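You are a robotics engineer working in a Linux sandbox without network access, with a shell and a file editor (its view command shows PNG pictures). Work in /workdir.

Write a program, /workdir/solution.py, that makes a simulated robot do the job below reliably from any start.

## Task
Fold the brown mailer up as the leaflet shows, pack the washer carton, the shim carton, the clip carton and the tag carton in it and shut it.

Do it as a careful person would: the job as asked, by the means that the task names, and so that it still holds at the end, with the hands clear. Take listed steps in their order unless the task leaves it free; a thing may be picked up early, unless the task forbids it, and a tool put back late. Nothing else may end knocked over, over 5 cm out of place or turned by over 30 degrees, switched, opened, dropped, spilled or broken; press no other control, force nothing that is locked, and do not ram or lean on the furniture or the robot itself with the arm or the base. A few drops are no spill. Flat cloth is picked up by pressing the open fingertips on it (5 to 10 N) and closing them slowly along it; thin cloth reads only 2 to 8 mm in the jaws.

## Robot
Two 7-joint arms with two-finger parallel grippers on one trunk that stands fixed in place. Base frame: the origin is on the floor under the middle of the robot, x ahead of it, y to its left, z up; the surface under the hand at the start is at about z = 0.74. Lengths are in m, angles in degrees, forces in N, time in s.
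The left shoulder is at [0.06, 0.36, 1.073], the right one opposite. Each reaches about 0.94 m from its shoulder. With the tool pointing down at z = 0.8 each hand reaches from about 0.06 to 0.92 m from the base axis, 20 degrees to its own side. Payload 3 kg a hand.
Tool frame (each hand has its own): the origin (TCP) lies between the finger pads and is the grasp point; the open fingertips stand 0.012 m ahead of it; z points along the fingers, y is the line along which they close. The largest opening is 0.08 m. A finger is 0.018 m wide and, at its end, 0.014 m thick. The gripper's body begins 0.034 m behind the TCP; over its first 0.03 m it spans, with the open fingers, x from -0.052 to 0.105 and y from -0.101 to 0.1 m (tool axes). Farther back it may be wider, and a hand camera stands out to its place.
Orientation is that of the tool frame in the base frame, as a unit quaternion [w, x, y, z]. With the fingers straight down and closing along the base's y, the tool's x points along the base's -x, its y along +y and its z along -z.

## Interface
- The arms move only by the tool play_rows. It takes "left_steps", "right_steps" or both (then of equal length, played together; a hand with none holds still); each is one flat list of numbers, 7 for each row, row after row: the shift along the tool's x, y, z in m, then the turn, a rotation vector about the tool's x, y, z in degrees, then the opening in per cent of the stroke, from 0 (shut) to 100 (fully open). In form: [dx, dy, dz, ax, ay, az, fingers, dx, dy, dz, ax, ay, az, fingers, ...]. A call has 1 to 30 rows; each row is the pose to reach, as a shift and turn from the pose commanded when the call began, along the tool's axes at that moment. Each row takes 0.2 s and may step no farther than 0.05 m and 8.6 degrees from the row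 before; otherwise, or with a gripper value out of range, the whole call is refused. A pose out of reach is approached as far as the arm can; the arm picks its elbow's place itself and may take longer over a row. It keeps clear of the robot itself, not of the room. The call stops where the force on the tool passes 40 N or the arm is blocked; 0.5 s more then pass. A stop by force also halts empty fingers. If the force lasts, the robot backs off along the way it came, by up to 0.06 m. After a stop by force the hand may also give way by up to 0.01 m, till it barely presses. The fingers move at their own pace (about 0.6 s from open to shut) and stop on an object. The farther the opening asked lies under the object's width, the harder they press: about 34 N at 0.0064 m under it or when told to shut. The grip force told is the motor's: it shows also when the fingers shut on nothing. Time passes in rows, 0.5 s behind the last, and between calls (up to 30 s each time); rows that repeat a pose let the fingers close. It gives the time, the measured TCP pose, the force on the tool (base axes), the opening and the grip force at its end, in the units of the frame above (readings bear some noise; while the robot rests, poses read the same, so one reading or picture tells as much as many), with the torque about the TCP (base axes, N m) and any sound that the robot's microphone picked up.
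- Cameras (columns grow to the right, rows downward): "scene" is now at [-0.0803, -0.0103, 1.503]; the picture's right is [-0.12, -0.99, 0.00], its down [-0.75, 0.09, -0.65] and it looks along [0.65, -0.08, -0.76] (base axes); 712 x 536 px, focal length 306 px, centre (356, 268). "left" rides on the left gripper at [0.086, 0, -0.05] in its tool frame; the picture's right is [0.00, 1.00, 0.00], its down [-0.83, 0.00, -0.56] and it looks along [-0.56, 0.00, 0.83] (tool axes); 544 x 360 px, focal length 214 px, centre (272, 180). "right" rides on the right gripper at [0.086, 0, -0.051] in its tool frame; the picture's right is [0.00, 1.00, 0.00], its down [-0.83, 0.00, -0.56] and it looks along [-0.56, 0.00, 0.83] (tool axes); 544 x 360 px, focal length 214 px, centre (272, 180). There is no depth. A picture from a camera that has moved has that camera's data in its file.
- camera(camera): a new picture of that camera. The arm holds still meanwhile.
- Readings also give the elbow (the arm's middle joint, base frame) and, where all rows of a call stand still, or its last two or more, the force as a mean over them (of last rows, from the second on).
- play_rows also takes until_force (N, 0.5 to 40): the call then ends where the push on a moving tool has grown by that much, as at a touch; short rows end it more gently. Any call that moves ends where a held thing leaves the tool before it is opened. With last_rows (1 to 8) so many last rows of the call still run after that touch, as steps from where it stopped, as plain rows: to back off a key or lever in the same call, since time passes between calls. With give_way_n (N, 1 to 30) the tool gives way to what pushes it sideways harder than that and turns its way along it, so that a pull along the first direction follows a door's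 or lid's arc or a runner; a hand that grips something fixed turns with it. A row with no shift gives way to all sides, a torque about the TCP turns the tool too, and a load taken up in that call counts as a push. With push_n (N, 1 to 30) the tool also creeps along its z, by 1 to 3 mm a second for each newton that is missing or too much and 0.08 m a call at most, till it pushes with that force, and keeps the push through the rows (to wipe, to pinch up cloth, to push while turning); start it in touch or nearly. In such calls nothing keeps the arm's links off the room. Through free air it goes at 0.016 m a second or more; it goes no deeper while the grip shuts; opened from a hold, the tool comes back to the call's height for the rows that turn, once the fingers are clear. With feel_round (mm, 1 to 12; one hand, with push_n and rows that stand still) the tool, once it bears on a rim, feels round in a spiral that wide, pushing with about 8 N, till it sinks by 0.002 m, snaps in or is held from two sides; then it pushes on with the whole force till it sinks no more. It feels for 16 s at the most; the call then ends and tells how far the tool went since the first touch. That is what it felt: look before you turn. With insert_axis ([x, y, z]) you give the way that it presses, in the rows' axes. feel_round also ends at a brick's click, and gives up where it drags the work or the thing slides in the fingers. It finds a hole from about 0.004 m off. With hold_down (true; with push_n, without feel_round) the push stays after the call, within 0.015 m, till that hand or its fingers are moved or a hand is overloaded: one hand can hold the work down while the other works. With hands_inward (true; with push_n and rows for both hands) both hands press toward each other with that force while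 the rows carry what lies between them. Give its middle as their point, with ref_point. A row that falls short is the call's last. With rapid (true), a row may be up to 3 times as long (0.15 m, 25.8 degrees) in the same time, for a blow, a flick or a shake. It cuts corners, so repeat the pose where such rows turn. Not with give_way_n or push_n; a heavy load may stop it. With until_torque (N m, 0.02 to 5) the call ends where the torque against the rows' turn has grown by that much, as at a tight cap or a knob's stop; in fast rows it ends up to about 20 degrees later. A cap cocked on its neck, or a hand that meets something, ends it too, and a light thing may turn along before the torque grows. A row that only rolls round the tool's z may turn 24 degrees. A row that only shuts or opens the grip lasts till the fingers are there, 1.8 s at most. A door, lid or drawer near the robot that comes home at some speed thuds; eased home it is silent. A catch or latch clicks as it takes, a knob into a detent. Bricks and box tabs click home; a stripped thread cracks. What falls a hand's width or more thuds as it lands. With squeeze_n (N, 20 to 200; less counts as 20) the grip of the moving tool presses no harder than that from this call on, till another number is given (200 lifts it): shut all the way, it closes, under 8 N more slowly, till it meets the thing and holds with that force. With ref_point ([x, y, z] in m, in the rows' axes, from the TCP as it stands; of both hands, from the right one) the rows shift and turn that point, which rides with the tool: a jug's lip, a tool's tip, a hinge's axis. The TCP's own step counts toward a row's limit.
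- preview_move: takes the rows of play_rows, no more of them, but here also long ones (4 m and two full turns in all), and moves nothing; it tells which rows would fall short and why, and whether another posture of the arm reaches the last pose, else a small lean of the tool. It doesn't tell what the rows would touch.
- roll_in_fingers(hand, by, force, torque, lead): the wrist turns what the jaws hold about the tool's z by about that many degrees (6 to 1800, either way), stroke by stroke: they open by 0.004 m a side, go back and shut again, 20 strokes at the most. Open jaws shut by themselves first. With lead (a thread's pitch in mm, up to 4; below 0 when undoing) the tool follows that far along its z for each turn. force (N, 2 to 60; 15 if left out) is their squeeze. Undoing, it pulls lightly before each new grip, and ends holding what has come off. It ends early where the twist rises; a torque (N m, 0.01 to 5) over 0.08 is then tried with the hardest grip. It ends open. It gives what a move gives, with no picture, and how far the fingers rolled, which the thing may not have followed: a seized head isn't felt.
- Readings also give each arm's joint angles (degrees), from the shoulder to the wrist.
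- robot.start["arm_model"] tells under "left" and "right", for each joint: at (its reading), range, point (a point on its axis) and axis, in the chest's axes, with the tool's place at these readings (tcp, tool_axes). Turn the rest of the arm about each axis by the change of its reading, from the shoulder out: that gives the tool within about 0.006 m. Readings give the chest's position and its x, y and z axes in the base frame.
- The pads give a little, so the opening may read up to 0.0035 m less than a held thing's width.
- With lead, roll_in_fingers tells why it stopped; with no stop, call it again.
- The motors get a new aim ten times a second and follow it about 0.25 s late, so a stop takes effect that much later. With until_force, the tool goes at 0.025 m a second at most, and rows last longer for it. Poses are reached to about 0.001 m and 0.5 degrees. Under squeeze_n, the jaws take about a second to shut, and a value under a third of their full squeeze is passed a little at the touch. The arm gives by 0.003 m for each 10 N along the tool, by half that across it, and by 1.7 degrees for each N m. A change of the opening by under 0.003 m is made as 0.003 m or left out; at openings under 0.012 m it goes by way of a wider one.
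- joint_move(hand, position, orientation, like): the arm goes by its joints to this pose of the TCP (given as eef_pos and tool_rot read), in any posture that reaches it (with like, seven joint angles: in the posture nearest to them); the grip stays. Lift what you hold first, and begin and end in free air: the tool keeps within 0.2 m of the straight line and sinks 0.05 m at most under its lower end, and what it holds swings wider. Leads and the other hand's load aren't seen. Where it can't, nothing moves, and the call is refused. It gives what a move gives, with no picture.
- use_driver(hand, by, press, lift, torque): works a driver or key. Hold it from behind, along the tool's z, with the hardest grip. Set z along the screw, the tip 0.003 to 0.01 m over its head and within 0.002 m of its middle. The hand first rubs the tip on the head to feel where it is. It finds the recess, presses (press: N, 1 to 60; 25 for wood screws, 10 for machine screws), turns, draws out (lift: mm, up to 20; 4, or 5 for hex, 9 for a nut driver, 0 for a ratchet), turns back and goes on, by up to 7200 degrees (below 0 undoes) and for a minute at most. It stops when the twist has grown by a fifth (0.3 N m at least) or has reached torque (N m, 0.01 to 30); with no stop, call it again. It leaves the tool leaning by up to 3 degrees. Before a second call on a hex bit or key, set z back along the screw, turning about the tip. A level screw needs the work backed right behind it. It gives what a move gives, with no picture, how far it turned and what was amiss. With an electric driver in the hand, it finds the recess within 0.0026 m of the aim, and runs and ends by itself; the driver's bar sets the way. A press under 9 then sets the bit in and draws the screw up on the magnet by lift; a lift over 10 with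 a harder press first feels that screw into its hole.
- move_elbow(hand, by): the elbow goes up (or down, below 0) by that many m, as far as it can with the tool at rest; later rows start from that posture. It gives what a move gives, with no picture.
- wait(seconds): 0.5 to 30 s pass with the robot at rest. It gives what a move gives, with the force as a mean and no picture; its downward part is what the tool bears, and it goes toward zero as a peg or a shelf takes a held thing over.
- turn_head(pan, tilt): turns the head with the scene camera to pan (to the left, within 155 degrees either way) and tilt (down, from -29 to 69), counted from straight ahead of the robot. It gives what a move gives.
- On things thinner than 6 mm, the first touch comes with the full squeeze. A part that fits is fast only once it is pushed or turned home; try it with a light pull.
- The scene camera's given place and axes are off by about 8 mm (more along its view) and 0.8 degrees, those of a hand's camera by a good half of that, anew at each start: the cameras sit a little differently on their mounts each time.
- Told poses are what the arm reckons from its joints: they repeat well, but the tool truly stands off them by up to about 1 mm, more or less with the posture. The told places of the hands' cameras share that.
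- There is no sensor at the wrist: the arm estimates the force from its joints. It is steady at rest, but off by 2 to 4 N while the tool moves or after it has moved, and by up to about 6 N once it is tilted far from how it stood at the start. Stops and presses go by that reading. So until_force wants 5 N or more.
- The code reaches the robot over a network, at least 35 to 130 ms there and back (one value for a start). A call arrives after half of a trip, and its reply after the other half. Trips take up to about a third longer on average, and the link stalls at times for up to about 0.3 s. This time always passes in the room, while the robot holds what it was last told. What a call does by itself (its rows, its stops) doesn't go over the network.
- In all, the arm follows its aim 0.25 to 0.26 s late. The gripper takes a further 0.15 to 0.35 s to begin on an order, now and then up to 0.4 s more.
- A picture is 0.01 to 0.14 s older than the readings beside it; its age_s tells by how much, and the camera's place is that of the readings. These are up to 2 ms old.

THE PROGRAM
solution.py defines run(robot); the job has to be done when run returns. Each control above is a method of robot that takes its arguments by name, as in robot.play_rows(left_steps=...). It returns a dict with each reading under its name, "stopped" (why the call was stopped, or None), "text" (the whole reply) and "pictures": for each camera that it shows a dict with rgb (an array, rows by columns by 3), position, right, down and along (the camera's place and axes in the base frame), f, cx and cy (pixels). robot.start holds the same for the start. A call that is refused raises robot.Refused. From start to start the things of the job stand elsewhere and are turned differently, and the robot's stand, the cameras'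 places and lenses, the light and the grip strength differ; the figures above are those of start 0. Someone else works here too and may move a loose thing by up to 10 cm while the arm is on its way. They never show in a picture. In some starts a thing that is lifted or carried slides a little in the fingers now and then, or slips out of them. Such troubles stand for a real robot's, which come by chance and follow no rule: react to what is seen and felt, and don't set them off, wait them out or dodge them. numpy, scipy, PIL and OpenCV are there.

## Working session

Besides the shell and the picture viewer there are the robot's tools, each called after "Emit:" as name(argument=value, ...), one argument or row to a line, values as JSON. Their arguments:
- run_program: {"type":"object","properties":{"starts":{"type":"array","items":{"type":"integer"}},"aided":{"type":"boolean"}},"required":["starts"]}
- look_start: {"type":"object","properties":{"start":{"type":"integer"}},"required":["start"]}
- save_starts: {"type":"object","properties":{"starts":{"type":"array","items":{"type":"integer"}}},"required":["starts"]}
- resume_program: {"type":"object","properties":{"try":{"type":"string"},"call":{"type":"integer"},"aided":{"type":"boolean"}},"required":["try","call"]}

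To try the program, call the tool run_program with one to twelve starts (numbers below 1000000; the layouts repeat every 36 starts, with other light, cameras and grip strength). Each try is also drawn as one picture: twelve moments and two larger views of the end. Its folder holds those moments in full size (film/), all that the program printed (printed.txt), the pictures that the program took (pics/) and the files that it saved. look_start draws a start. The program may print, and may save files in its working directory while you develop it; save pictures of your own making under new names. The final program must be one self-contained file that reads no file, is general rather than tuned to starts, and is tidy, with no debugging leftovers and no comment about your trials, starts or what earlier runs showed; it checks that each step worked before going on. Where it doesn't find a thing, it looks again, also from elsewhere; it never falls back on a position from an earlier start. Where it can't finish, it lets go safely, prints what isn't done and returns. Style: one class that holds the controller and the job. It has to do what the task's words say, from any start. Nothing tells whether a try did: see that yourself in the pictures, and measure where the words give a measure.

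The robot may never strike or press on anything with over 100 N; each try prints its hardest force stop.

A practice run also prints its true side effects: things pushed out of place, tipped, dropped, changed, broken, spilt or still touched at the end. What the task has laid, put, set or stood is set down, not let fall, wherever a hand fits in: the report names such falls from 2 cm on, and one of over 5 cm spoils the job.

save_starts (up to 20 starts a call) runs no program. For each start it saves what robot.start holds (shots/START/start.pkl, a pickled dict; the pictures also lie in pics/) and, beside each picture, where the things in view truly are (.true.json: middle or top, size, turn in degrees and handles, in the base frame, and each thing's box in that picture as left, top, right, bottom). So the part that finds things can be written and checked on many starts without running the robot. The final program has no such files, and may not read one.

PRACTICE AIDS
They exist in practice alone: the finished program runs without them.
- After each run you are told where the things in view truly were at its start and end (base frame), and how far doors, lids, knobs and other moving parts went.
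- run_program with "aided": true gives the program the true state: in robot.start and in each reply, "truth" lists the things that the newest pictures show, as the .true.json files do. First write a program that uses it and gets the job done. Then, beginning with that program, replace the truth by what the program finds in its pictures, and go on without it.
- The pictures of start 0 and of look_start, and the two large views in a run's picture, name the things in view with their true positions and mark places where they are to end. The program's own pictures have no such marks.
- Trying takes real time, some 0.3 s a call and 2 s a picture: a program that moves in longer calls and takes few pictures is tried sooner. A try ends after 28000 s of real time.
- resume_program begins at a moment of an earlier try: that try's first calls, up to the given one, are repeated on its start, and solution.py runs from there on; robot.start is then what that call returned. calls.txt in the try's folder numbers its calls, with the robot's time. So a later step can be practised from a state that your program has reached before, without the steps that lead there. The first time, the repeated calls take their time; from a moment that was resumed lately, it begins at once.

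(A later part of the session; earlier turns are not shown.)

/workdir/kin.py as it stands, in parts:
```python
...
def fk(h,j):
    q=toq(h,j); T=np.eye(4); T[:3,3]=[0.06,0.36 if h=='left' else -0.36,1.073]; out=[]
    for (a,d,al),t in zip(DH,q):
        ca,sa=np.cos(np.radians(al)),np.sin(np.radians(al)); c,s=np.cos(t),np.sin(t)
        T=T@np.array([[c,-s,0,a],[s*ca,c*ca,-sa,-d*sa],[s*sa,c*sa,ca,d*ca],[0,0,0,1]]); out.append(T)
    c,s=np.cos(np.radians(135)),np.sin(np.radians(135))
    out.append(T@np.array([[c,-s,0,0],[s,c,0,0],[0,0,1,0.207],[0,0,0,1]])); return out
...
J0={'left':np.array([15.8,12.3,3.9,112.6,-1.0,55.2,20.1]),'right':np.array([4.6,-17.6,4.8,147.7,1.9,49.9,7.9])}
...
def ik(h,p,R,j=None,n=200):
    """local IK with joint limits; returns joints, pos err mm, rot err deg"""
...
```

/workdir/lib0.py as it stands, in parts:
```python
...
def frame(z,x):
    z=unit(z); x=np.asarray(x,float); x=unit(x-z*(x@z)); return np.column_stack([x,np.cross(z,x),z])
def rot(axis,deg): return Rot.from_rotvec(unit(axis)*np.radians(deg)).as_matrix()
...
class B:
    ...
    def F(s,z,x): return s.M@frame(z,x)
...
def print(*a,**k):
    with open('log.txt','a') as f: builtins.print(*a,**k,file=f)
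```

```bash
cd /workdir && ls && cat lib0.py && cat st1.py && cat e16.py && cat e18.py
```

```text
dump.py
e1.py
e10.py
e11.py
e12.py
e13.py
e14.py
e15.py
e16.py
e17.py
e18.py
e2.py
e3.py
e4.py
e5.py
e6.py
e7.py
e8.py
e9.py
kin.py
lay.py
lg.sh
lib0.py
m1.png
m2.png
mont.py
pics
runs
shots
solution.py
st1.py
start0
t1.py
t2.py
vis.py
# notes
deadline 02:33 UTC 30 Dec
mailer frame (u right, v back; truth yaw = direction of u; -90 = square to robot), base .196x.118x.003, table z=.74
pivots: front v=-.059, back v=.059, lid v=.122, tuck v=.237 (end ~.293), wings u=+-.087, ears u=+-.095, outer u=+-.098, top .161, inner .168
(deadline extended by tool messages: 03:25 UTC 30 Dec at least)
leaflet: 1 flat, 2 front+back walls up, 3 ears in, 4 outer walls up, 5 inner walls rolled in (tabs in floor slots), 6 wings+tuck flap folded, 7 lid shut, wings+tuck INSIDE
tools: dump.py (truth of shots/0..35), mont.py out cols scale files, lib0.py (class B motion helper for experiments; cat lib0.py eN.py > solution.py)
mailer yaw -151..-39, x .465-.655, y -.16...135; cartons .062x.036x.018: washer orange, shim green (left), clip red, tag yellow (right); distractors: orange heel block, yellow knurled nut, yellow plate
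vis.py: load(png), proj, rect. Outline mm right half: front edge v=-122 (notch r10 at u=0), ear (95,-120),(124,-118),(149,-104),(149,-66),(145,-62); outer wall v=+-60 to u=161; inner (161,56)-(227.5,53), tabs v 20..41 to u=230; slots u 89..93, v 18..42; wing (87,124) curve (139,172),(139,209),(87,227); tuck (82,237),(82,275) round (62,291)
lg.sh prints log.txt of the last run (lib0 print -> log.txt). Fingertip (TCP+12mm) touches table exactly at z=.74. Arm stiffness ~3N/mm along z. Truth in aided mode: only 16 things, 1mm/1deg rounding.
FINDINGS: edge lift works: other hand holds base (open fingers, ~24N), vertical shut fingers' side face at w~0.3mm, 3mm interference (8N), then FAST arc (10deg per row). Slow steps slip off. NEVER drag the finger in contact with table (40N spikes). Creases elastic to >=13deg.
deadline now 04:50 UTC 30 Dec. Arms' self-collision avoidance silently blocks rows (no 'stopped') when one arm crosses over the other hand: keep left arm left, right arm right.
import numpy as np, json, pickle
from scipy.spatial.transform import Rotation as Rot, Slerp
np.set_printoptions(precision=4, suppress=True, linewidth=200)
def unit(v):
    v=np.asarray(v,float); return v/np.linalg.norm(v)
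def frame(z,x):
    z=unit(z); x=np.asarray(x,float); x=unit(x-z*(x@z)); return np.column_stack([x,np.cross(z,x),z])
def rot(axis,deg): return Rot.from_rotvec(unit(axis)*np.radians(deg)).as_matrix()
def q2R(q): return Rot.from_quat([q[1],q[2],q[3],q[0]]).as_matrix()
def R2q(R):
    q=Rot.from_matrix(R).as_quat(); return [float(q[3]),float(q[0]),float(q[1]),float(q[2])]
class B:
    def __init__(s,robot):
        s.r=robot; s.last=robot.start; s.cmd={}; s.grip={}; s.T={}
        for h in ('left','right'):
            s.cmd[h]=s.pose(h); w=s.last[h+'_gripper_width']
            s.grip[h]=0 if s.last[h+'_grasp_force']>10 else min(100,max(0,w/0.08*100))
        s.note(s.last)
    def note(s,r):
        s.last=r
        ex={k:v for k,v in r.items() if not (k.startswith(('left_','right_','chest','head')) or 'allow a turn' in k or k in ('t','text','stopped','truth','pictures','arm_model','taken','stops so far'))}
        if ex: print('   note:',str(ex).replace('out of reach, approached as far as the arm can','OOR')[:170])
        tr=r.get('truth')
        if tr:
            if isinstance(tr,dict): tr=tr.get('things',[])
            for t in tr: s.T[t['name'].replace('brown mailer ','')]=dict(t,t=r.get('t'))
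        return r
    def pose(s,h): return np.array(s.last[h+'_eef_pos']),q2R(s.last[h+'_tool_rot'])
    def force(s,h): return np.array(s.last[h+'_wrist_force'])
    def go(s,left=None,right=None,step=0.03,turn=8,hold=0,**kw):
        ways={h:(w if isinstance(w,list) else [w]) for h,w in (('left',left),('right',right)) if w is not None}
        n=max(len(w) for w in ways.values())
        rows={h:[] for h in ways}; cur={h:(*s.cmd[h],s.grip[h]) for h in ways}
        for i in range(n):
            k=1; nxt={}
            for h,w in ways.items():
                t=w[min(i,len(w)-1)]; p,R=np.asarray(t[0],float),t[1]; g=t[2] if len(t)>2 else cur[h][2]
                rv=Rot.from_matrix(cur[h][1].T@R).as_rotvec(); nxt[h]=(p,R,g,rv)
                k=max(k,int(np.ceil(np.linalg.norm(p-cur[h][0])/step-1e-6)),int(np.ceil(np.degrees(np.linalg.norm(rv))/turn-1e-6)))
            for h in ways:
                p,R,g,rv=nxt[h]
                for j in range(1,k+1):
                    rows[h].append((cur[h][0]+(p-cur[h][0])*j/k,cur[h][1]@Rot.from_rotvec(rv*j/k).as_matrix(),g))
                cur[h]=(p,R,g)
        for h in ways: rows[h]+=[rows[h][-1]]*hold
        N=len(next(iter(rows.values())))
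        for a in range(0,N,30):
            args={}
            for h in ways:
                p0,R0=s.cmd[h]; fl=[]
                for p,R,g in rows[h][a:a+30]:
                    fl+=[*(R0.T@(p-p0)),*np.degrees(Rot.from_matrix(R0.T@R).as_rotvec()),g]
                args[h+'_steps']=[float(x) for x in fl]
            r=s.note(s.r.play_rows(**args,**kw))
            for h in ways:
                p,R,g=rows[h][a:a+30][-1]; s.cmd[h]=(p,R); s.grip[h]=g
            for h in ways:
                if r['stopped'] or 'push_n' in kw or 'give_way_n' in kw or any(' hand out of' in k for k in r): s.cmd[h]=s.pose(h)
            if r['stopped'] or any(' hand out of' in k for k in r):
                return r
        return r
    def jm(s,h,p,R,like=None):
        kw={} if like is None else {'like':[float(x) for x in like]}
        r=s.note(s.r.joint_move(hand=h,position=[float(x) for x in p],orientation=R2q(R),**kw)); s.cmd[h]=s.pose(h); return r
    def cam(s,c):
        r=s.r.camera(camera=c); l=s.last; s.note(r)
        if 'left_eef_pos' not in r: s.last=l
        return r['pictures'][c]
    def setM(s):
        m=s.T['brown mailer']; s.o=np.array([*m['centre'][:2],0.74]); s.M=rot([0,0,1],m['yaw'])
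    def P(s,u,v,w): return s.o+s.M@np.array([u,v,w])/1000
    def L(s,p): return s.M.T@(np.asarray(p)-s.o)*1000
    def F(s,z,x): return s.M@frame(z,x)
    def at(s,uvw,R,tip=(0,0,12),g=None):
        p=s.P(*uvw)-R@np.array(tip)/1000
        return (p,R) if g is None else (p,R,g)
    def show(s,tag,hs=('left','right')):
        t=s.last['t']; m=s.T['brown mailer']
        ab=lambda k:''.join(w[0] for w in k.split())
        a=' '.join(f"{ab(k)}={v['now']:.0f}" for k,v in s.T.items() if 'now' in v and abs(v['now'])>0.4 and v['t'] in (t,None))
        o=''
        for h in hs:
            p,R=s.pose(h); o+=f" {h[0]}:{np.round(s.L(p+R[:,2]*0.012),1).tolist()} F{np.round(s.M.T@s.force(h),1).tolist()}"
        print(tag,o,'| m',np.round(s.L(m['centre'])).tolist(),m['yaw'],m['tilt'],a)
import builtins
def print(*a,**k):
    with open('log.txt','a') as f: builtins.print(*a,**k,file=f)
def cs(a): return np.cos(np.radians(a)),np.sin(np.radians(a))
HAND={1:'right',-1:'left'}
def drag(b,x,y):
    for i in range(5):
        b.cam('scene'); b.setM(); m=b.T['brown mailer']
        if np.hypot(m['centre'][0]-x,m['centre'][1]-y)<.004 and abs(m['yaw']+90)<1.5: break
        R=b.F([0,0,-1],[0,-1,0])
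        b.go(left=[b.at((0,0,80),R,g=100),b.at((0,0,10),R)])
        b.go(left=b.at((0,0,-3),R),step=.004)
        b.o=np.array([x,y,.74]); b.M=rot([0,0,1],-90); R=b.F([0,0,-1],[0,-1,0])
        b.go(left=b.at((0,0,-3),R),step=.002,turn=1.2); b.show('dragged',['left'])
        b.go(left=b.at((0,0,80),R))
def front_lift(b):
    RR=b.F([0,0,-1],[0,-1,0]); tip=(-9,0,12); U=35
    RL=b.F([0,-.45,-.89],[0,1,0]); tl=(9,0,12)
    b.go(left=[b.at((-20,20,80),b.F([0,0,-1],[-1,0,0])),b.at((-25,25,60),RL,tl),b.at((-25,25,10),RL,tl)])
    b.go(left=b.at((-25,25,-2),RL,tl),step=.004)
    b.go(right=[b.at((U+60,-140,120),RR,tip,0),b.at((U,-134,40),RR,tip),b.at((U,-134,-16),RR,tip)]); b.show('under')
    def pt(a):
        c,s=cs(a); return (U,-59-63*c-1.5*s+2*c,1.5+63*s-17)
    b.go(right=b.at(pt(0),RR,tip),step=.005); b.show('touch')
    b.go(right=[b.at(pt(a),RR,tip) for a in range(10,86,15)]); b.show('up')
    b.note(b.r.wait(seconds=3))
    b.go(right=[b.at((U,-115,50),RR,tip),b.at((U+40,-130,110),RR,tip),b.at((200,-100,150),RR,tip)])
    b.go(left=b.at((-25,25,120),RL,tl)); b.show('free')
def h1(b,s,a,u=45,d=57,g=0,lean=0,ta=None,lift=0):
    c,sn=cs(a); C,S=cs(a if ta is None else ta); cl,sl=cs(lean)
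    return b.at((s*u,-59-d*c,1.5+d*sn+lift),b.F([-s*sl,C*cl,-S*cl],[s,0,0]),(0,0,0),g)
def overfold(b):
    b.go(left=[h1(b,-1,75,d=120,g=60,ta=88),h1(b,-1,55,d=80,g=60,ta=88),h1(b,-1,55,d=50,g=60,ta=88)]); b.show('fork',['left'])
    b.go(left=[h1(b,-1,70,d=55,g=30,ta=88),h1(b,-1,88,d=57,g=0)],step=.006,hold=4); b.show('pinched',['left'])
    b.go(left=[h1(b,-1,a) for a in (100,110,120,128)]); b.note(b.r.wait(seconds=6)); b.show('over',['left'])
    b.go(left=[h1(b,-1,a) for a in (120,110,100,90)])
    b.go(left=h1(b,-1,90,g=100),hold=2); b.show('rest',['left'])
    b.go(left=h1(b,-1,90,g=0),hold=4)

def fork(b,s,a,ta,p,g=None,u=45,off=0):
    c,sn=cs(a); C,S=cs(ta); t=np.array([C,-S]); n=np.array([S,C]); cd,sd=cs(ta-a)
    E=np.array([-59-63*c-1.5*sn,1.5+63*sn-1.5*c])
    if g is None: g=(3+p*sd)/cd
    q=E+n*(g/2-off)+t*(p-12)
    return b.at((s*u,q[0],q[1]),b.F([0,C,-S],[s,0,0]),(0,0,0),g/.8)
def front_fork(b):
    T=24; P=21
    p,R,g=fork(b,-1,0,44,-40,45,off=-20)
    b.jm('left',p,R,like=[45,28,5,142,-118,42,75]); print(b.last['left_joint angles'])
    b.go(left=[fork(b,-1,0,48,-8,45,off=6),fork(b,-1,0,48,P,45,off=4),fork(b,-1,3,T,P,45,off=3)],step=.015,turn=5); b.show('under',['left']); print(b.last['left_joint angles'])
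    b.go(left=fork(b,-1,10,T,P,20,off=3),step=.01); b.show('near',['left'])
    b.go(left=[fork(b,-1,18,T,P,10,off=1),h1(b,-1,T,d=54,g=0)],step=.005,hold=4); b.show('pinched',['left'])
    for A in ((35,50,65),(80,95,110,120,128)):
        b.go(left=[h1(b,-1,a,d=54+3*max(0,a-90)/38) for a in A],turn=5); b.show('up',['left']); print(b.last['left_joint angles'])
    b.note(b.r.wait(seconds=6)); b.show('over',['left'])
    b.go(left=[h1(b,-1,a,d=55) for a in (120,110,100,90)])
    b.go(left=h1(b,-1,90,g=100),hold=2); b.show('rest',['left'])
    b.go(left=h1(b,-1,90,g=0),hold=4)
def slide(b,s,x,y,a=90):
    b.o=np.array([x,y,.74]); b.M=rot([0,0,1],-90)
    b.go(**{HAND[s]:h1(b,s,a)},step=.015,turn=4,hold=1)
def run(robot):
    b=B(robot); b.cam('scene'); b.setM(); b.show('start')
    edge=b.T['knurled nut']['centre'][0]-.138
    drag(b,edge+.09,0.0); b.cam('scene'); b.setM(); b.show('placed')
    front_fork(b)
    b.cam('scene'); b.setM()
    slide(b,-1,edge+.028,0); b.show('slid',['left'])
    for l in (-3,-6,-9):
        b.go(left=h1(b,-1,90,lift=l),hold=1); b.cam('right'); b.show('seesaw',['left']); print([(k,v['centre']) for k,v in b.T.items() if k in ('lid','tuck flap','right lid wing')])
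    b.go(left=h1(b,-1,90))
def run(robot):
    b=B(robot); b.cam('scene'); b.setM(); b.show('start')
    edge=.35
    front_fork(b)
    b.cam('scene'); b.setM()
    slide(b,-1,edge+.028,0); b.show('slid',['left'])
    for l in (-3,-6,-9):
        b.go(left=h1(b,-1,90,lift=l),hold=1); b.cam('right'); b.show('seesaw',['left']); print([(k,v['centre']) for k,v in b.T.items() if k in ('lid','tuck flap','right lid wing')])
    b.go(left=h1(b,-1,90))
```

View /workdir/start0/pics/000_scene.png

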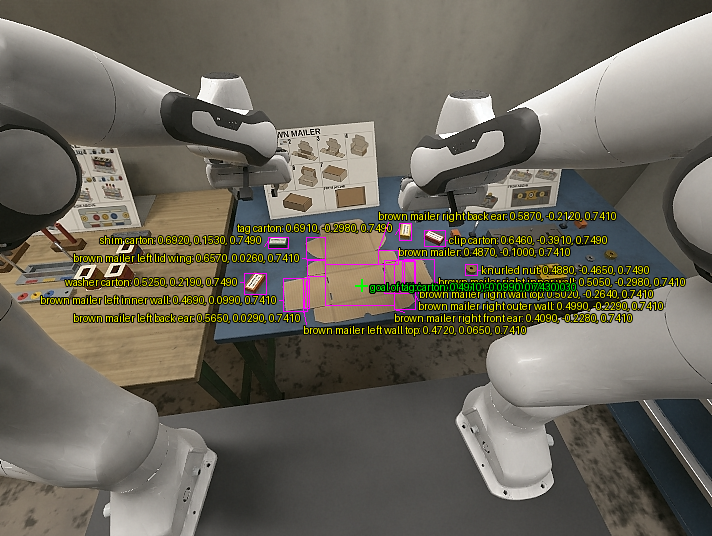

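```bash
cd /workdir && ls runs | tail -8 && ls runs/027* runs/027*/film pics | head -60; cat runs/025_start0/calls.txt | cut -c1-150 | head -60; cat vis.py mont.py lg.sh
```

```text
021_start0
022_start0
023_start15
023_start28
024_start0
025_start0
026_start0
027_start0
pics:

runs/027_start0:
calls.txt
film
film.png
log.txt
pics
printed.txt
solution.py

runs/027_start0/film:
00_42s.png
01_43s.png
02_43s.png
03_48s.png
04_54s.png
05_63s.png
06_63s.png
07_70s.png
08_70s.png
09_75s.png
10_75s.png
11_75s.png
1 0.1 s camera
2 0.1 s camera
3 3.7 s play_rows
4 5.0 s play_rows
5 11.6 s play_rows
6 17.3 s play_rows
7 18.6 s play_rows
8 18.6 s camera
9 20.0 s play_rows
10 21.4 s play_rows
11 24.9 s play_rows
12 26.1 s play_rows
13 26.1 s camera
14 27.5 s play_rows
15 28.8 s play_rows
16 30.8 s play_rows
17 32.1 s play_rows
18 32.1 s camera
19 33.5 s play_rows
20 34.8 s play_rows
21 36.4 s play_rows
22 37.6 s play_rows
23 37.7 s camera
24 39.0 s play_rows
25 40.4 s play_rows
26 41.5 s play_rows
27 42.7 s play_rows
28 42.7 s camera
29 45.7 s joint_move
30 47.3 s play_rows
31 48.6 s play_rows
32 49.9 s play_rows
33 51.2 s play_rows
34 52.6 s play_rows
35 53.7 s play_rows
36 54.9 s play_rows
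37 55.8 s play_rows
38 57.5 s play_rows
39 59.5 s play_rows
40 66.0 s wait
41 68.0 s play_rows
42 69.1 s play_rows
43 71.3 s play_rows
44 71.3 s camera
45 73.1 s play_rows
46 74.0 s play_rows
47 74.1 s camera
48 75.0 s play_rows
49 75.1 s camera
50 76.0 s play_rows
51 76.1 s camera
52 76.9 s play_rows
import numpy as np, json, cv2
from PIL import Image
def load(p):
    d=json.load(open(p[:-4]+'.json')); d={k:np.array(v) for k,v in d.items()}; d['rgb']=np.array(Image.open(p).convert('RGB')); return d
def proj(c,P):
    d=np.asarray(P)-c['position']; z=d@c['along']
    return np.stack([c['cx']+c['f']*(d@c['right'])/z,c['cy']+c['f']*(d@c['down'])/z],-1)
def rect(c,o,yaw,ur,vr,res,z):
    u,v=np.meshgrid(np.arange(ur[0],ur[1],res),np.arange(vr[1],vr[0],-res)); a=np.radians(yaw)
    P=np.stack([o[0]+u*np.cos(a)-v*np.sin(a),o[1]+u*np.sin(a)+v*np.cos(a),u*0+z],-1)
    q=(proj(c,P)-0.5).astype(np.float32); return cv2.remap(c['rgb'],q[...,0],q[...,1],cv2.INTER_CUBIC)
import sys,glob
from PIL import Image, ImageDraw
# mont.py out cols scale files...
out,cols,sc=sys.argv[1],int(sys.argv[2]),float(sys.argv[3]); fs=sys.argv[4:]
ims=[]
for f in fs:
    m=Image.open(f).convert('RGB'); m=m.resize((int(m.width*sc),int(m.height*sc)),Image.LANCZOS); ImageDraw.Draw(m).text((3,3),'/'.join(f.split('/')[-3::2]),fill=(255,255,0)); ims.append(m)
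w=max(m.width for m in ims); h=max(m.height for m in ims)
W=Image.new('RGB',(w*cols,h*((len(ims)+cols-1)//cols)))
for i,m in enumerate(ims): W.paste(m,(w*(i%cols),h*(i//cols)))
W.save(out)
D=$(ls -d /workdir/runs/* | tail -1); echo $D; cat $(find $D -name log.txt) | cut -c1-${1:-220}
```

View /workdir/runs/027_start0/film.png

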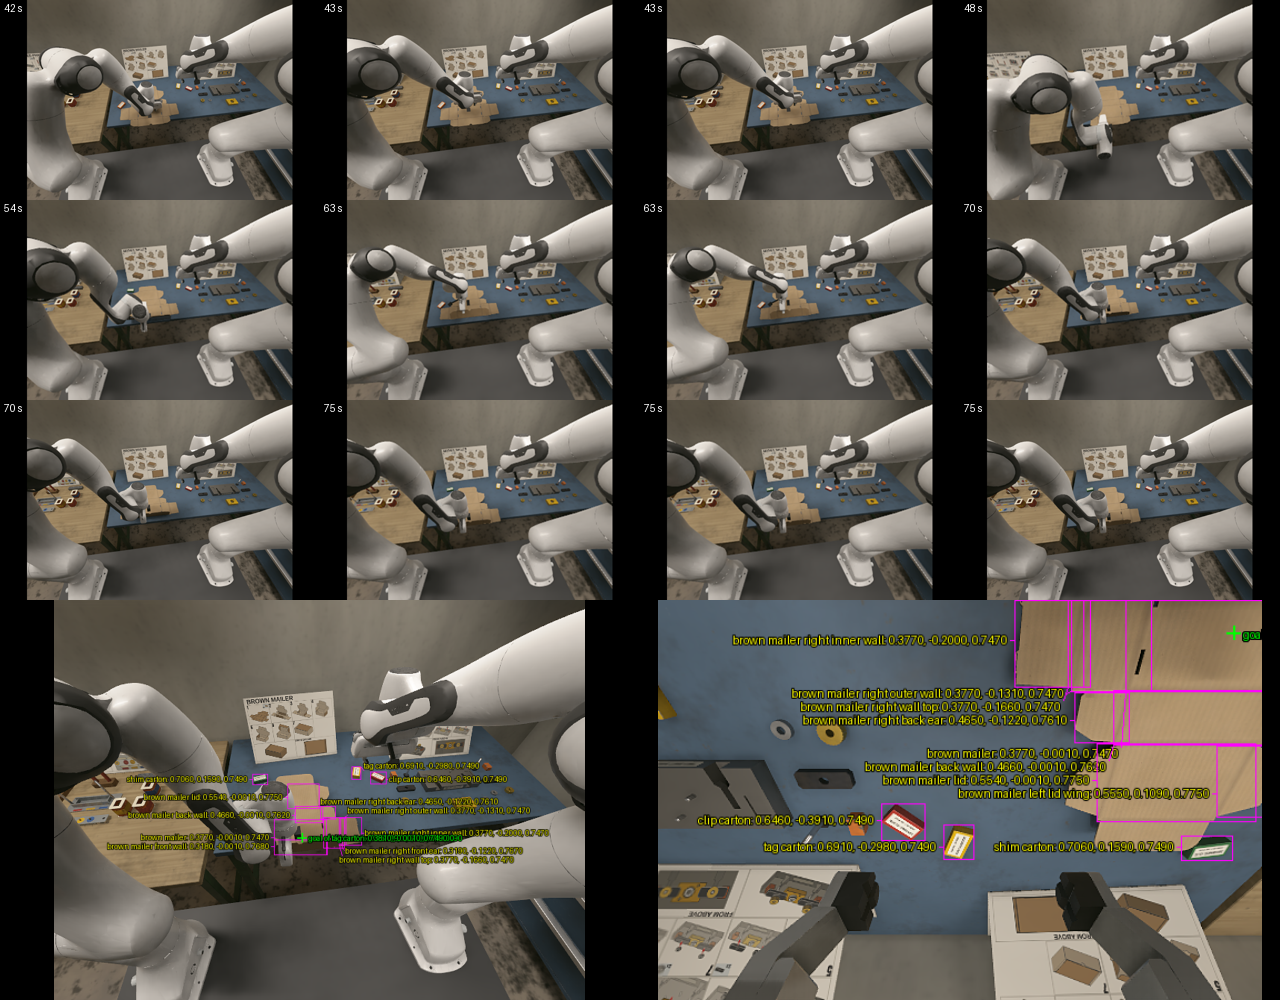

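```bash
cd /workdir && cat runs/027_start0/log.txt | cut -c1-220; cat runs/027_start0/calls.txt | tail -30; python3 -c "
from PIL import Image
im=Image.open('shots/0/pics/000_scene.png') if __import__('os').path.exists('shots/0/pics/000_scene.png') else None
print(im)
"; ls shots/0 shots/0/*
```

```text
start  l:[-4.9, -0.9, 79.8] F[0.7, 2.8, -0.8] r:[288.0, 31.0, 255.0] F[0.4, 0.1, 0.8] | m [0.0, 0.0, 2.0] -90.0 0 
[45.0, 14.0, 15.7, 152.1, -105.0, 43.8, 68.8]
under  l:[-45.5, -95.1, 12.1] F[1.1, 2.3, 2.3] | m [0.0, 0.0, 2.0] -90.0 0 
[53.1, 32.1, 14.2, 146.5, -113.3, 72.1, 85.0]
near  l:[-44.8, -98.8, 8.5] F[-1.0, 3.5, 3.4] | m [1.0, -0.0, 5.0] -90.0 2 bw=1
pinched  l:[-45.0, -97.3, 18.8] F[-1.9, 3.5, 3.0] | m [1.0, -1.0, 3.0] -90.0 1 fw=21 bw=2
up  l:[-45.2, -76.3, 40.5] F[1.2, 0.8, 2.5] | m [0.0, 1.0, 3.0] -90.0 2 fw=62 bw=2
[33.5, 18.6, 10.2, 144.3, -96.7, 20.1, 46.1]
up  l:[-45.1, -31.8, 37.5] F[2.7, -0.5, 1.2] | m [0.0, 3.0, 4.0] -90.0 2 fw=125 bw=2
[-7.7, 44.3, 43.1, 117.0, -9.2, 61.4, -48.7]
over  l:[-45.2, -31.8, 37.5] F[3.0, -0.2, 1.0] | m [0.0, 3.0, 4.0] -90.0 2 fw=125 bw=2
rest  l:[-44.9, -59.1, 46.2] F[1.5, 1.1, 1.6] | m [-1.0, 38.0, 4.0] -89.0 2 fw=89 bw=2 lbe=0
slid  l:[-44.6, -58.0, 48.8] F[2.6, 2.2, 8.3] | m [1.0, 7.0, 7.0] -90.0 8 fw=92 bw=-1 lbe=0 llw=1
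seesaw  l:[-44.7, -58.6, 45.7] F[0.6, 1.6, 8.2] | m [2.0, 2.0, 10.0] -90.0 15 fw=101 bw=-1 lbe=0 llw=1
[('lid', [0.554, -0.001, 0.792])]
seesaw  l:[-44.7, -58.8, 42.7] F[0.2, 0.8, 5.5] | m [1.0, -1.0, 12.0] -90.0 21 fw=108 bw=-1 lbe=0 llw=1
[('lid', [0.546, -0.002, 0.813])]
seesaw  l:[-44.6, -58.4, 39.4] F[1.8, 1.4, 6.4] | m [1.0, -4.0, 15.0] -90.0 26 fw=114 bw=-1 lbe=0 llw=1
[('lid', [0.536, -0.001, 0.832]), ('right lid wing', [0.537, -0.112, 0.832])]
18 32.1 s camera
19 33.5 s play_rows
20 34.8 s play_rows
21 36.4 s play_rows
22 37.6 s play_rows
23 37.7 s camera
24 39.0 s play_rows
25 40.4 s play_rows
26 41.5 s play_rows
27 42.7 s play_rows
28 42.7 s camera
29 45.7 s joint_move
30 48.3 s play_rows
31 49.5 s play_rows
32 51.4 s play_rows
33 53.8 s play_rows
34 56.9 s play_rows
35 63.5 s wait
36 65.4 s play_rows
37 67.1 s play_rows
38 69.6 s play_rows
39 69.7 s camera
40 71.4 s play_rows
41 72.3 s play_rows
42 72.4 s camera
43 73.4 s play_rows
44 73.4 s camera
45 74.3 s play_rows
46 74.4 s camera
47 75.2 s play_rows
<PIL.PngImagePlugin.PngImageFile image mode=RGB size=712x536 at 0x7FC409A656A0>
shots/0/start.pkl

shots/0:
pics
start.pkl

shots/0/pics:
000_left.json
000_left.png
000_left.true.json
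000_right.json
000_right.png
000_right.true.json
000_scene.json
000_scene.png
000_scene.true.json
```

```bash
cd /workdir && cat kin.py t2.py | head -70
```

```text
import numpy as np
from scipy.spatial.transform import Rotation as Rot
DH=[(0,0,0),(0,0,-90),(0,.316,90),(.0825,0,90),(-.0825,.384,-90),(0,0,90),(.088,0,90)]
LO=np.array([-164,-99,-164,6,-164,-33,-209.]); HI=np.array([164,99,164,174,164,179,119.])
def toq(h,j):
    s=-1 if h=='left' else 1; j=np.asarray(j,float)
    return np.radians([s*j[0],j[1],s*j[2],-j[3],s*j[4],180-j[5],s*j[6]+45])
def fk(h,j):
    q=toq(h,j); T=np.eye(4); T[:3,3]=[0.06,0.36 if h=='left' else -0.36,1.073]; out=[]
    for (a,d,al),t in zip(DH,q):
        ca,sa=np.cos(np.radians(al)),np.sin(np.radians(al)); c,s=np.cos(t),np.sin(t)
        T=T@np.array([[c,-s,0,a],[s*ca,c*ca,-sa,-d*sa],[s*sa,c*sa,ca,d*ca],[0,0,0,1]]); out.append(T)
    c,s=np.cos(np.radians(135)),np.sin(np.radians(135))
    out.append(T@np.array([[c,-s,0,0],[s,c,0,0],[0,0,1,0.207],[0,0,0,1]])); return out
if __name__=='__main__':
    np.set_printoptions(precision=4,suppress=True)
    print(fk('left',[15.8,12.3,3.9,112.6,-1.0,55.2,20.1])[-1]); print(fk('right',[12.8,30.4,11.9,85.2,7.4,96.0,23.6])[-1],fk('right',[12.8,30.4,11.9,85.2,7.4,96.0,23.6])[3][:3,3])
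J0={'left':np.array([15.8,12.3,3.9,112.6,-1.0,55.2,20.1]),'right':np.array([4.6,-17.6,4.8,147.7,1.9,49.9,7.9])}
def jac(h,j):
    F=fk(h,j); p=F[-1][:3,3]; s=-1 if h=='left' else 1; sg=[s,1,s,-1,s,-1,s]
    return F[-1],np.array([np.r_[np.cross(F[i][:3,2],p-F[i][:3,3]),F[i][:3,2]*.3]*sg[i] for i in range(7)]).T
def ik(h,p,R,j=None,n=200):
    """local IK with joint limits; returns joints, pos err mm, rot err deg"""
    j=J0[h].copy() if j is None else np.array(j,float)
    for it in range(n):
        T,J=jac(h,j); e=np.r_[p-T[:3,3],.3*Rot.from_matrix(R@T[:3,:3].T).as_rotvec()]
        if np.linalg.norm(e)<2e-4 and it>15: break
        e2=e*min(1,.04/np.linalg.norm(e)); W=np.ones(7)
        for _ in range(3):
            Jw=J*W; Ji=Jw.T@np.linalg.inv(Jw@Jw.T+2e-4*np.eye(6))
            z=np.zeros(7); z[2]=-np.radians(j[2])*.05
            z+=-.05*(np.clip(j-(HI-20),0,None)-np.clip(LO+20-j,0,None))*np.pi/180*4
            d=np.degrees(W*(Ji@e2+(np.eye(7)-Ji@Jw)@z*(it<n*.7)))
            bad=((j+d>HI)|(j+d<LO))&(W>0)
            if not bad.any(): break
            W[bad]=0
        j=np.clip(j+d,LO,HI)
    return j,np.linalg.norm(e[:3])*1000,np.degrees(np.linalg.norm(e[3:])/.3)
from kin import *
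exec(open('lib0.py').read().split('class B')[0])
def iks(h,p,R,n=40,seed=0):
    rng=np.random.default_rng(seed); out=[]
    for i in range(n):
        j=rng.uniform(LO*.8,HI*.8); j[3]=rng.uniform(90,160)
        for it in range(60):
            T,J=jac(h,j); e=np.r_[p-T[:3,3],.3*Rot.from_matrix(R@T[:3,:3].T).as_rotvec()]
            if np.linalg.norm(e)<3e-4: break
            j=np.clip(j+np.degrees(J.T@np.linalg.solve(J@J.T+1e-3*np.eye(6),e*min(1,.1/np.linalg.norm(e)))),LO+4,HI-4)
        if np.linalg.norm(e)<1e-3: out.append(j)
    return sorted(out,key=lambda j:np.abs(j-J0[h])[:3].sum())
if __name__=='__main__':
  s=lambda d:np.sin(np.radians(d)); c=lambda d:np.cos(np.radians(d))
  for x in (.33,.43):
    for t in (45,):
        print(x,t)
        for j in iks('left',np.array([x,.045,.745]),frame([s(t),0,-c(t)],[0,1,0]),120)[:14]:
            F=fk('left',j); print('  ',np.round(j).astype(int),'elbow',np.round(F[3][:3,3],2),'wrist',np.round(F[5][:3,3],2))
```

```bash
cd /workdir && cat > t3.py <<'E'
from kin import *
exec(open('lib0.py').read().split('class B')[0])
def cs(a): return np.cos(np.radians(a)),np.sin(np.radians(a))
M=rot([0,0,1],-90)
def wing(o,tau,beta,lam,gam=20,d=42,u=112):
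    e=lambda a:np.array([0,*cs(a)])
    q=np.array([u,-59,1.5])+118*e(tau)+63*e(beta)+d*e(lam); c,s=cs(gam)
    return o+M@q/1000,M@frame(-c*np.array([1,0,0])-s*e(lam),e(lam))
for x in (.44,.54):
  for gam in (20,35):
    o=np.array([x,0,.74]); j=J0['right']
    p0,R0=fk('right',j)[-1][:3,3],fk('right',j)[-1][:3,:3]
    p1,R1=wing(o,30,30,30,gam); p1=p1+[0,-.1,.05]
    for t in np.linspace(0,1,12):
        j,a,b=ik('right',p0+(p1-p0)*t,R0@Rot.from_rotvec(Rot.from_matrix(R0.T@R1).as_rotvec()*t).as_matrix(),j)
    for P in ((30,30,30),(15,50,50),(0,70,70),(0,90,90),(0,110,90),(0,130,85),(0,130,70)):
        p,R=wing(o,*P,gam); j,a,b=ik('right',p,R,j); F=fk('right',j)
        print(x,gam,P,np.round(j).astype(int),round(a,1),round(b,1),'wrist',np.round(F[5][:3,3],2),'elb',np.round(F[3][:3,3],2))
E
python3 t3.py
```

```text
0.44 20 (30, 30, 30) [  3  41   3 109  73  86  91] 0.0 0.0 wrist [ 0.59 -0.31  0.96] elb [ 0.33 -0.34  1.26]
0.44 20 (15, 50, 50) [  5  36   3 116  76  78  71] 0.0 0.0 wrist [ 0.56 -0.3   0.98] elb [ 0.31 -0.34  1.28]
0.44 20 (0, 70, 70) [  7  31   3 125  83  71  46] 0.0 0.0 wrist [ 0.52 -0.29  0.98] elb [ 0.29 -0.33  1.3 ]
0.44 20 (0, 90, 90) [  8  24   3 136  93  66  21] 0.0 0.0 wrist [ 0.47 -0.28  0.99] elb [ 0.26 -0.33  1.33]
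0.44 20 (0, 110, 90) [ 10  23   2 139  94  67  19] 0.0 0.0 wrist [ 0.45 -0.28  0.99] elb [ 0.26 -0.32  1.33]
0.44 20 (0, 130, 85) [ 10  24   2 140  94  67  22] 0.0 0.0 wrist [ 0.44 -0.28  0.98] elb [ 0.26 -0.32  1.33]
0.44 20 (0, 130, 70) [ 10  27   1 135  87  71  40] 0.0 0.0 wrist [ 0.47 -0.28  0.97] elb [ 0.27 -0.32  1.32]
0.44 35 (30, 30, 30) [  5  44   3 101  60  89  98] 0.0 0.0 wrist [ 0.62 -0.29  0.98] elb [ 0.34 -0.33  1.25]
0.44 35 (15, 50, 50) [  8  35   2 112  63  75  79] 0.0 0.0 wrist [ 0.58 -0.27  1.01] elb [ 0.31 -0.32  1.28]
0.44 35 (0, 70, 70) [ 10  28   3 124  72  61  56] 0.0 0.0 wrist [ 0.52 -0.25  1.01] elb [ 0.28 -0.32  1.31]
0.44 35 (0, 90, 90) [ 13  19   4 137  88  50  30] 0.0 0.0 wrist [ 0.46 -0.24  1.03] elb [ 0.24 -0.31  1.34]
0.44 35 (0, 110, 90) [ 15  18   3 140  91  50  28] 0.0 0.0 wrist [ 0.44 -0.24  1.03] elb [ 0.23 -0.31  1.35]
0.44 35 (0, 130, 85) [ 16  19   2 141  89  52  31] 0.0 0.0 wrist [ 0.43 -0.24  1.02] elb [ 0.23 -0.31  1.35]
0.44 35 (0, 130, 70) [ 15  23   0 135  78  59  50] 0.0 0.0 wrist [ 0.47 -0.25  1.01] elb [ 0.25 -0.31  1.33]
0.54 20 (30, 30, 30) [  3  54   2  84  72  90 102] 0.0 0.0 wrist [ 0.68 -0.31  0.95] elb [ 0.36 -0.34  1.19]
0.54 20 (15, 50, 50) [ 4 48  1 94 74 82 80] 0.0 0.0 wrist [ 0.65 -0.3   0.97] elb [ 0.35 -0.34  1.22]
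0.54 20 (0, 70, 70) [  6  42   2 105  79  73  56] 0.0 0.0 wrist [ 0.61 -0.29  0.98] elb [ 0.33 -0.33  1.25]
0.54 20 (0, 90, 90) [  7  34   3 117  87  67  30] 0.0 0.0 wrist [ 0.55 -0.28  0.99] elb [ 0.3  -0.33  1.29]
0.54 20 (0, 110, 90) [  8  33   2 121  89  67  28] 0.0 0.0 wrist [ 0.54 -0.28  0.99] elb [ 0.3  -0.33  1.29]
0.54 20 (0, 130, 85) [  8  33   1 122  88  68  31] 0.0 0.0 wrist [ 0.53 -0.28  0.98] elb [ 0.3  -0.32  1.29]
0.54 20 (0, 130, 70) [  8  37   0 117  82  72  49] 0.0 0.0 wrist [ 0.55 -0.29  0.97] elb [ 0.31 -0.32  1.28]
0.54 35 (30, 30, 30) [  6  60  -1  71  61  98 108] 0.0 0.0 wrist [ 0.72 -0.3   0.97] elb [ 0.37 -0.33  1.16]
0.54 35 (15, 50, 50) [ 9 49 -2 87 61 83 88] 0.0 0.0 wrist [ 0.67 -0.28  1.  ] elb [ 0.35 -0.32  1.22]
0.54 35 (0, 70, 70) [ 11  39   0 104  67  66  65] 0.0 0.0 wrist [ 0.61 -0.26  1.01] elb [ 0.32 -0.31  1.27]
0.54 35 (0, 90, 90) [ 12  30   2 119  80  53  39] 0.0 0.0 wrist [ 0.54 -0.24  1.02] elb [ 0.28 -0.31  1.31]
0.54 35 (0, 110, 90) [ 13  28   2 123  82  53  36] 0.0 0.0 wrist [ 0.53 -0.24  1.02] elb [ 0.27 -0.31  1.31]
0.54 35 (0, 130, 85) [ 13  29   1 124  80  54  40] 0.0 0.0 wrist [ 0.52 -0.24  1.01] elb [ 0.28 -0.31  1.31]
0.54 35 (0, 130, 70) [ 12  33   0 116  71  63  58] 0.0 0.0 wrist [ 0.56 -0.26  1.  ] elb [ 0.3  -0.31  1.29]/workdir/kin.py:28: RuntimeWarning: divide by zero encountered in scalar divide
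  e2=e*min(1,.04/np.linalg.norm(e)); W=np.ones(7)
```

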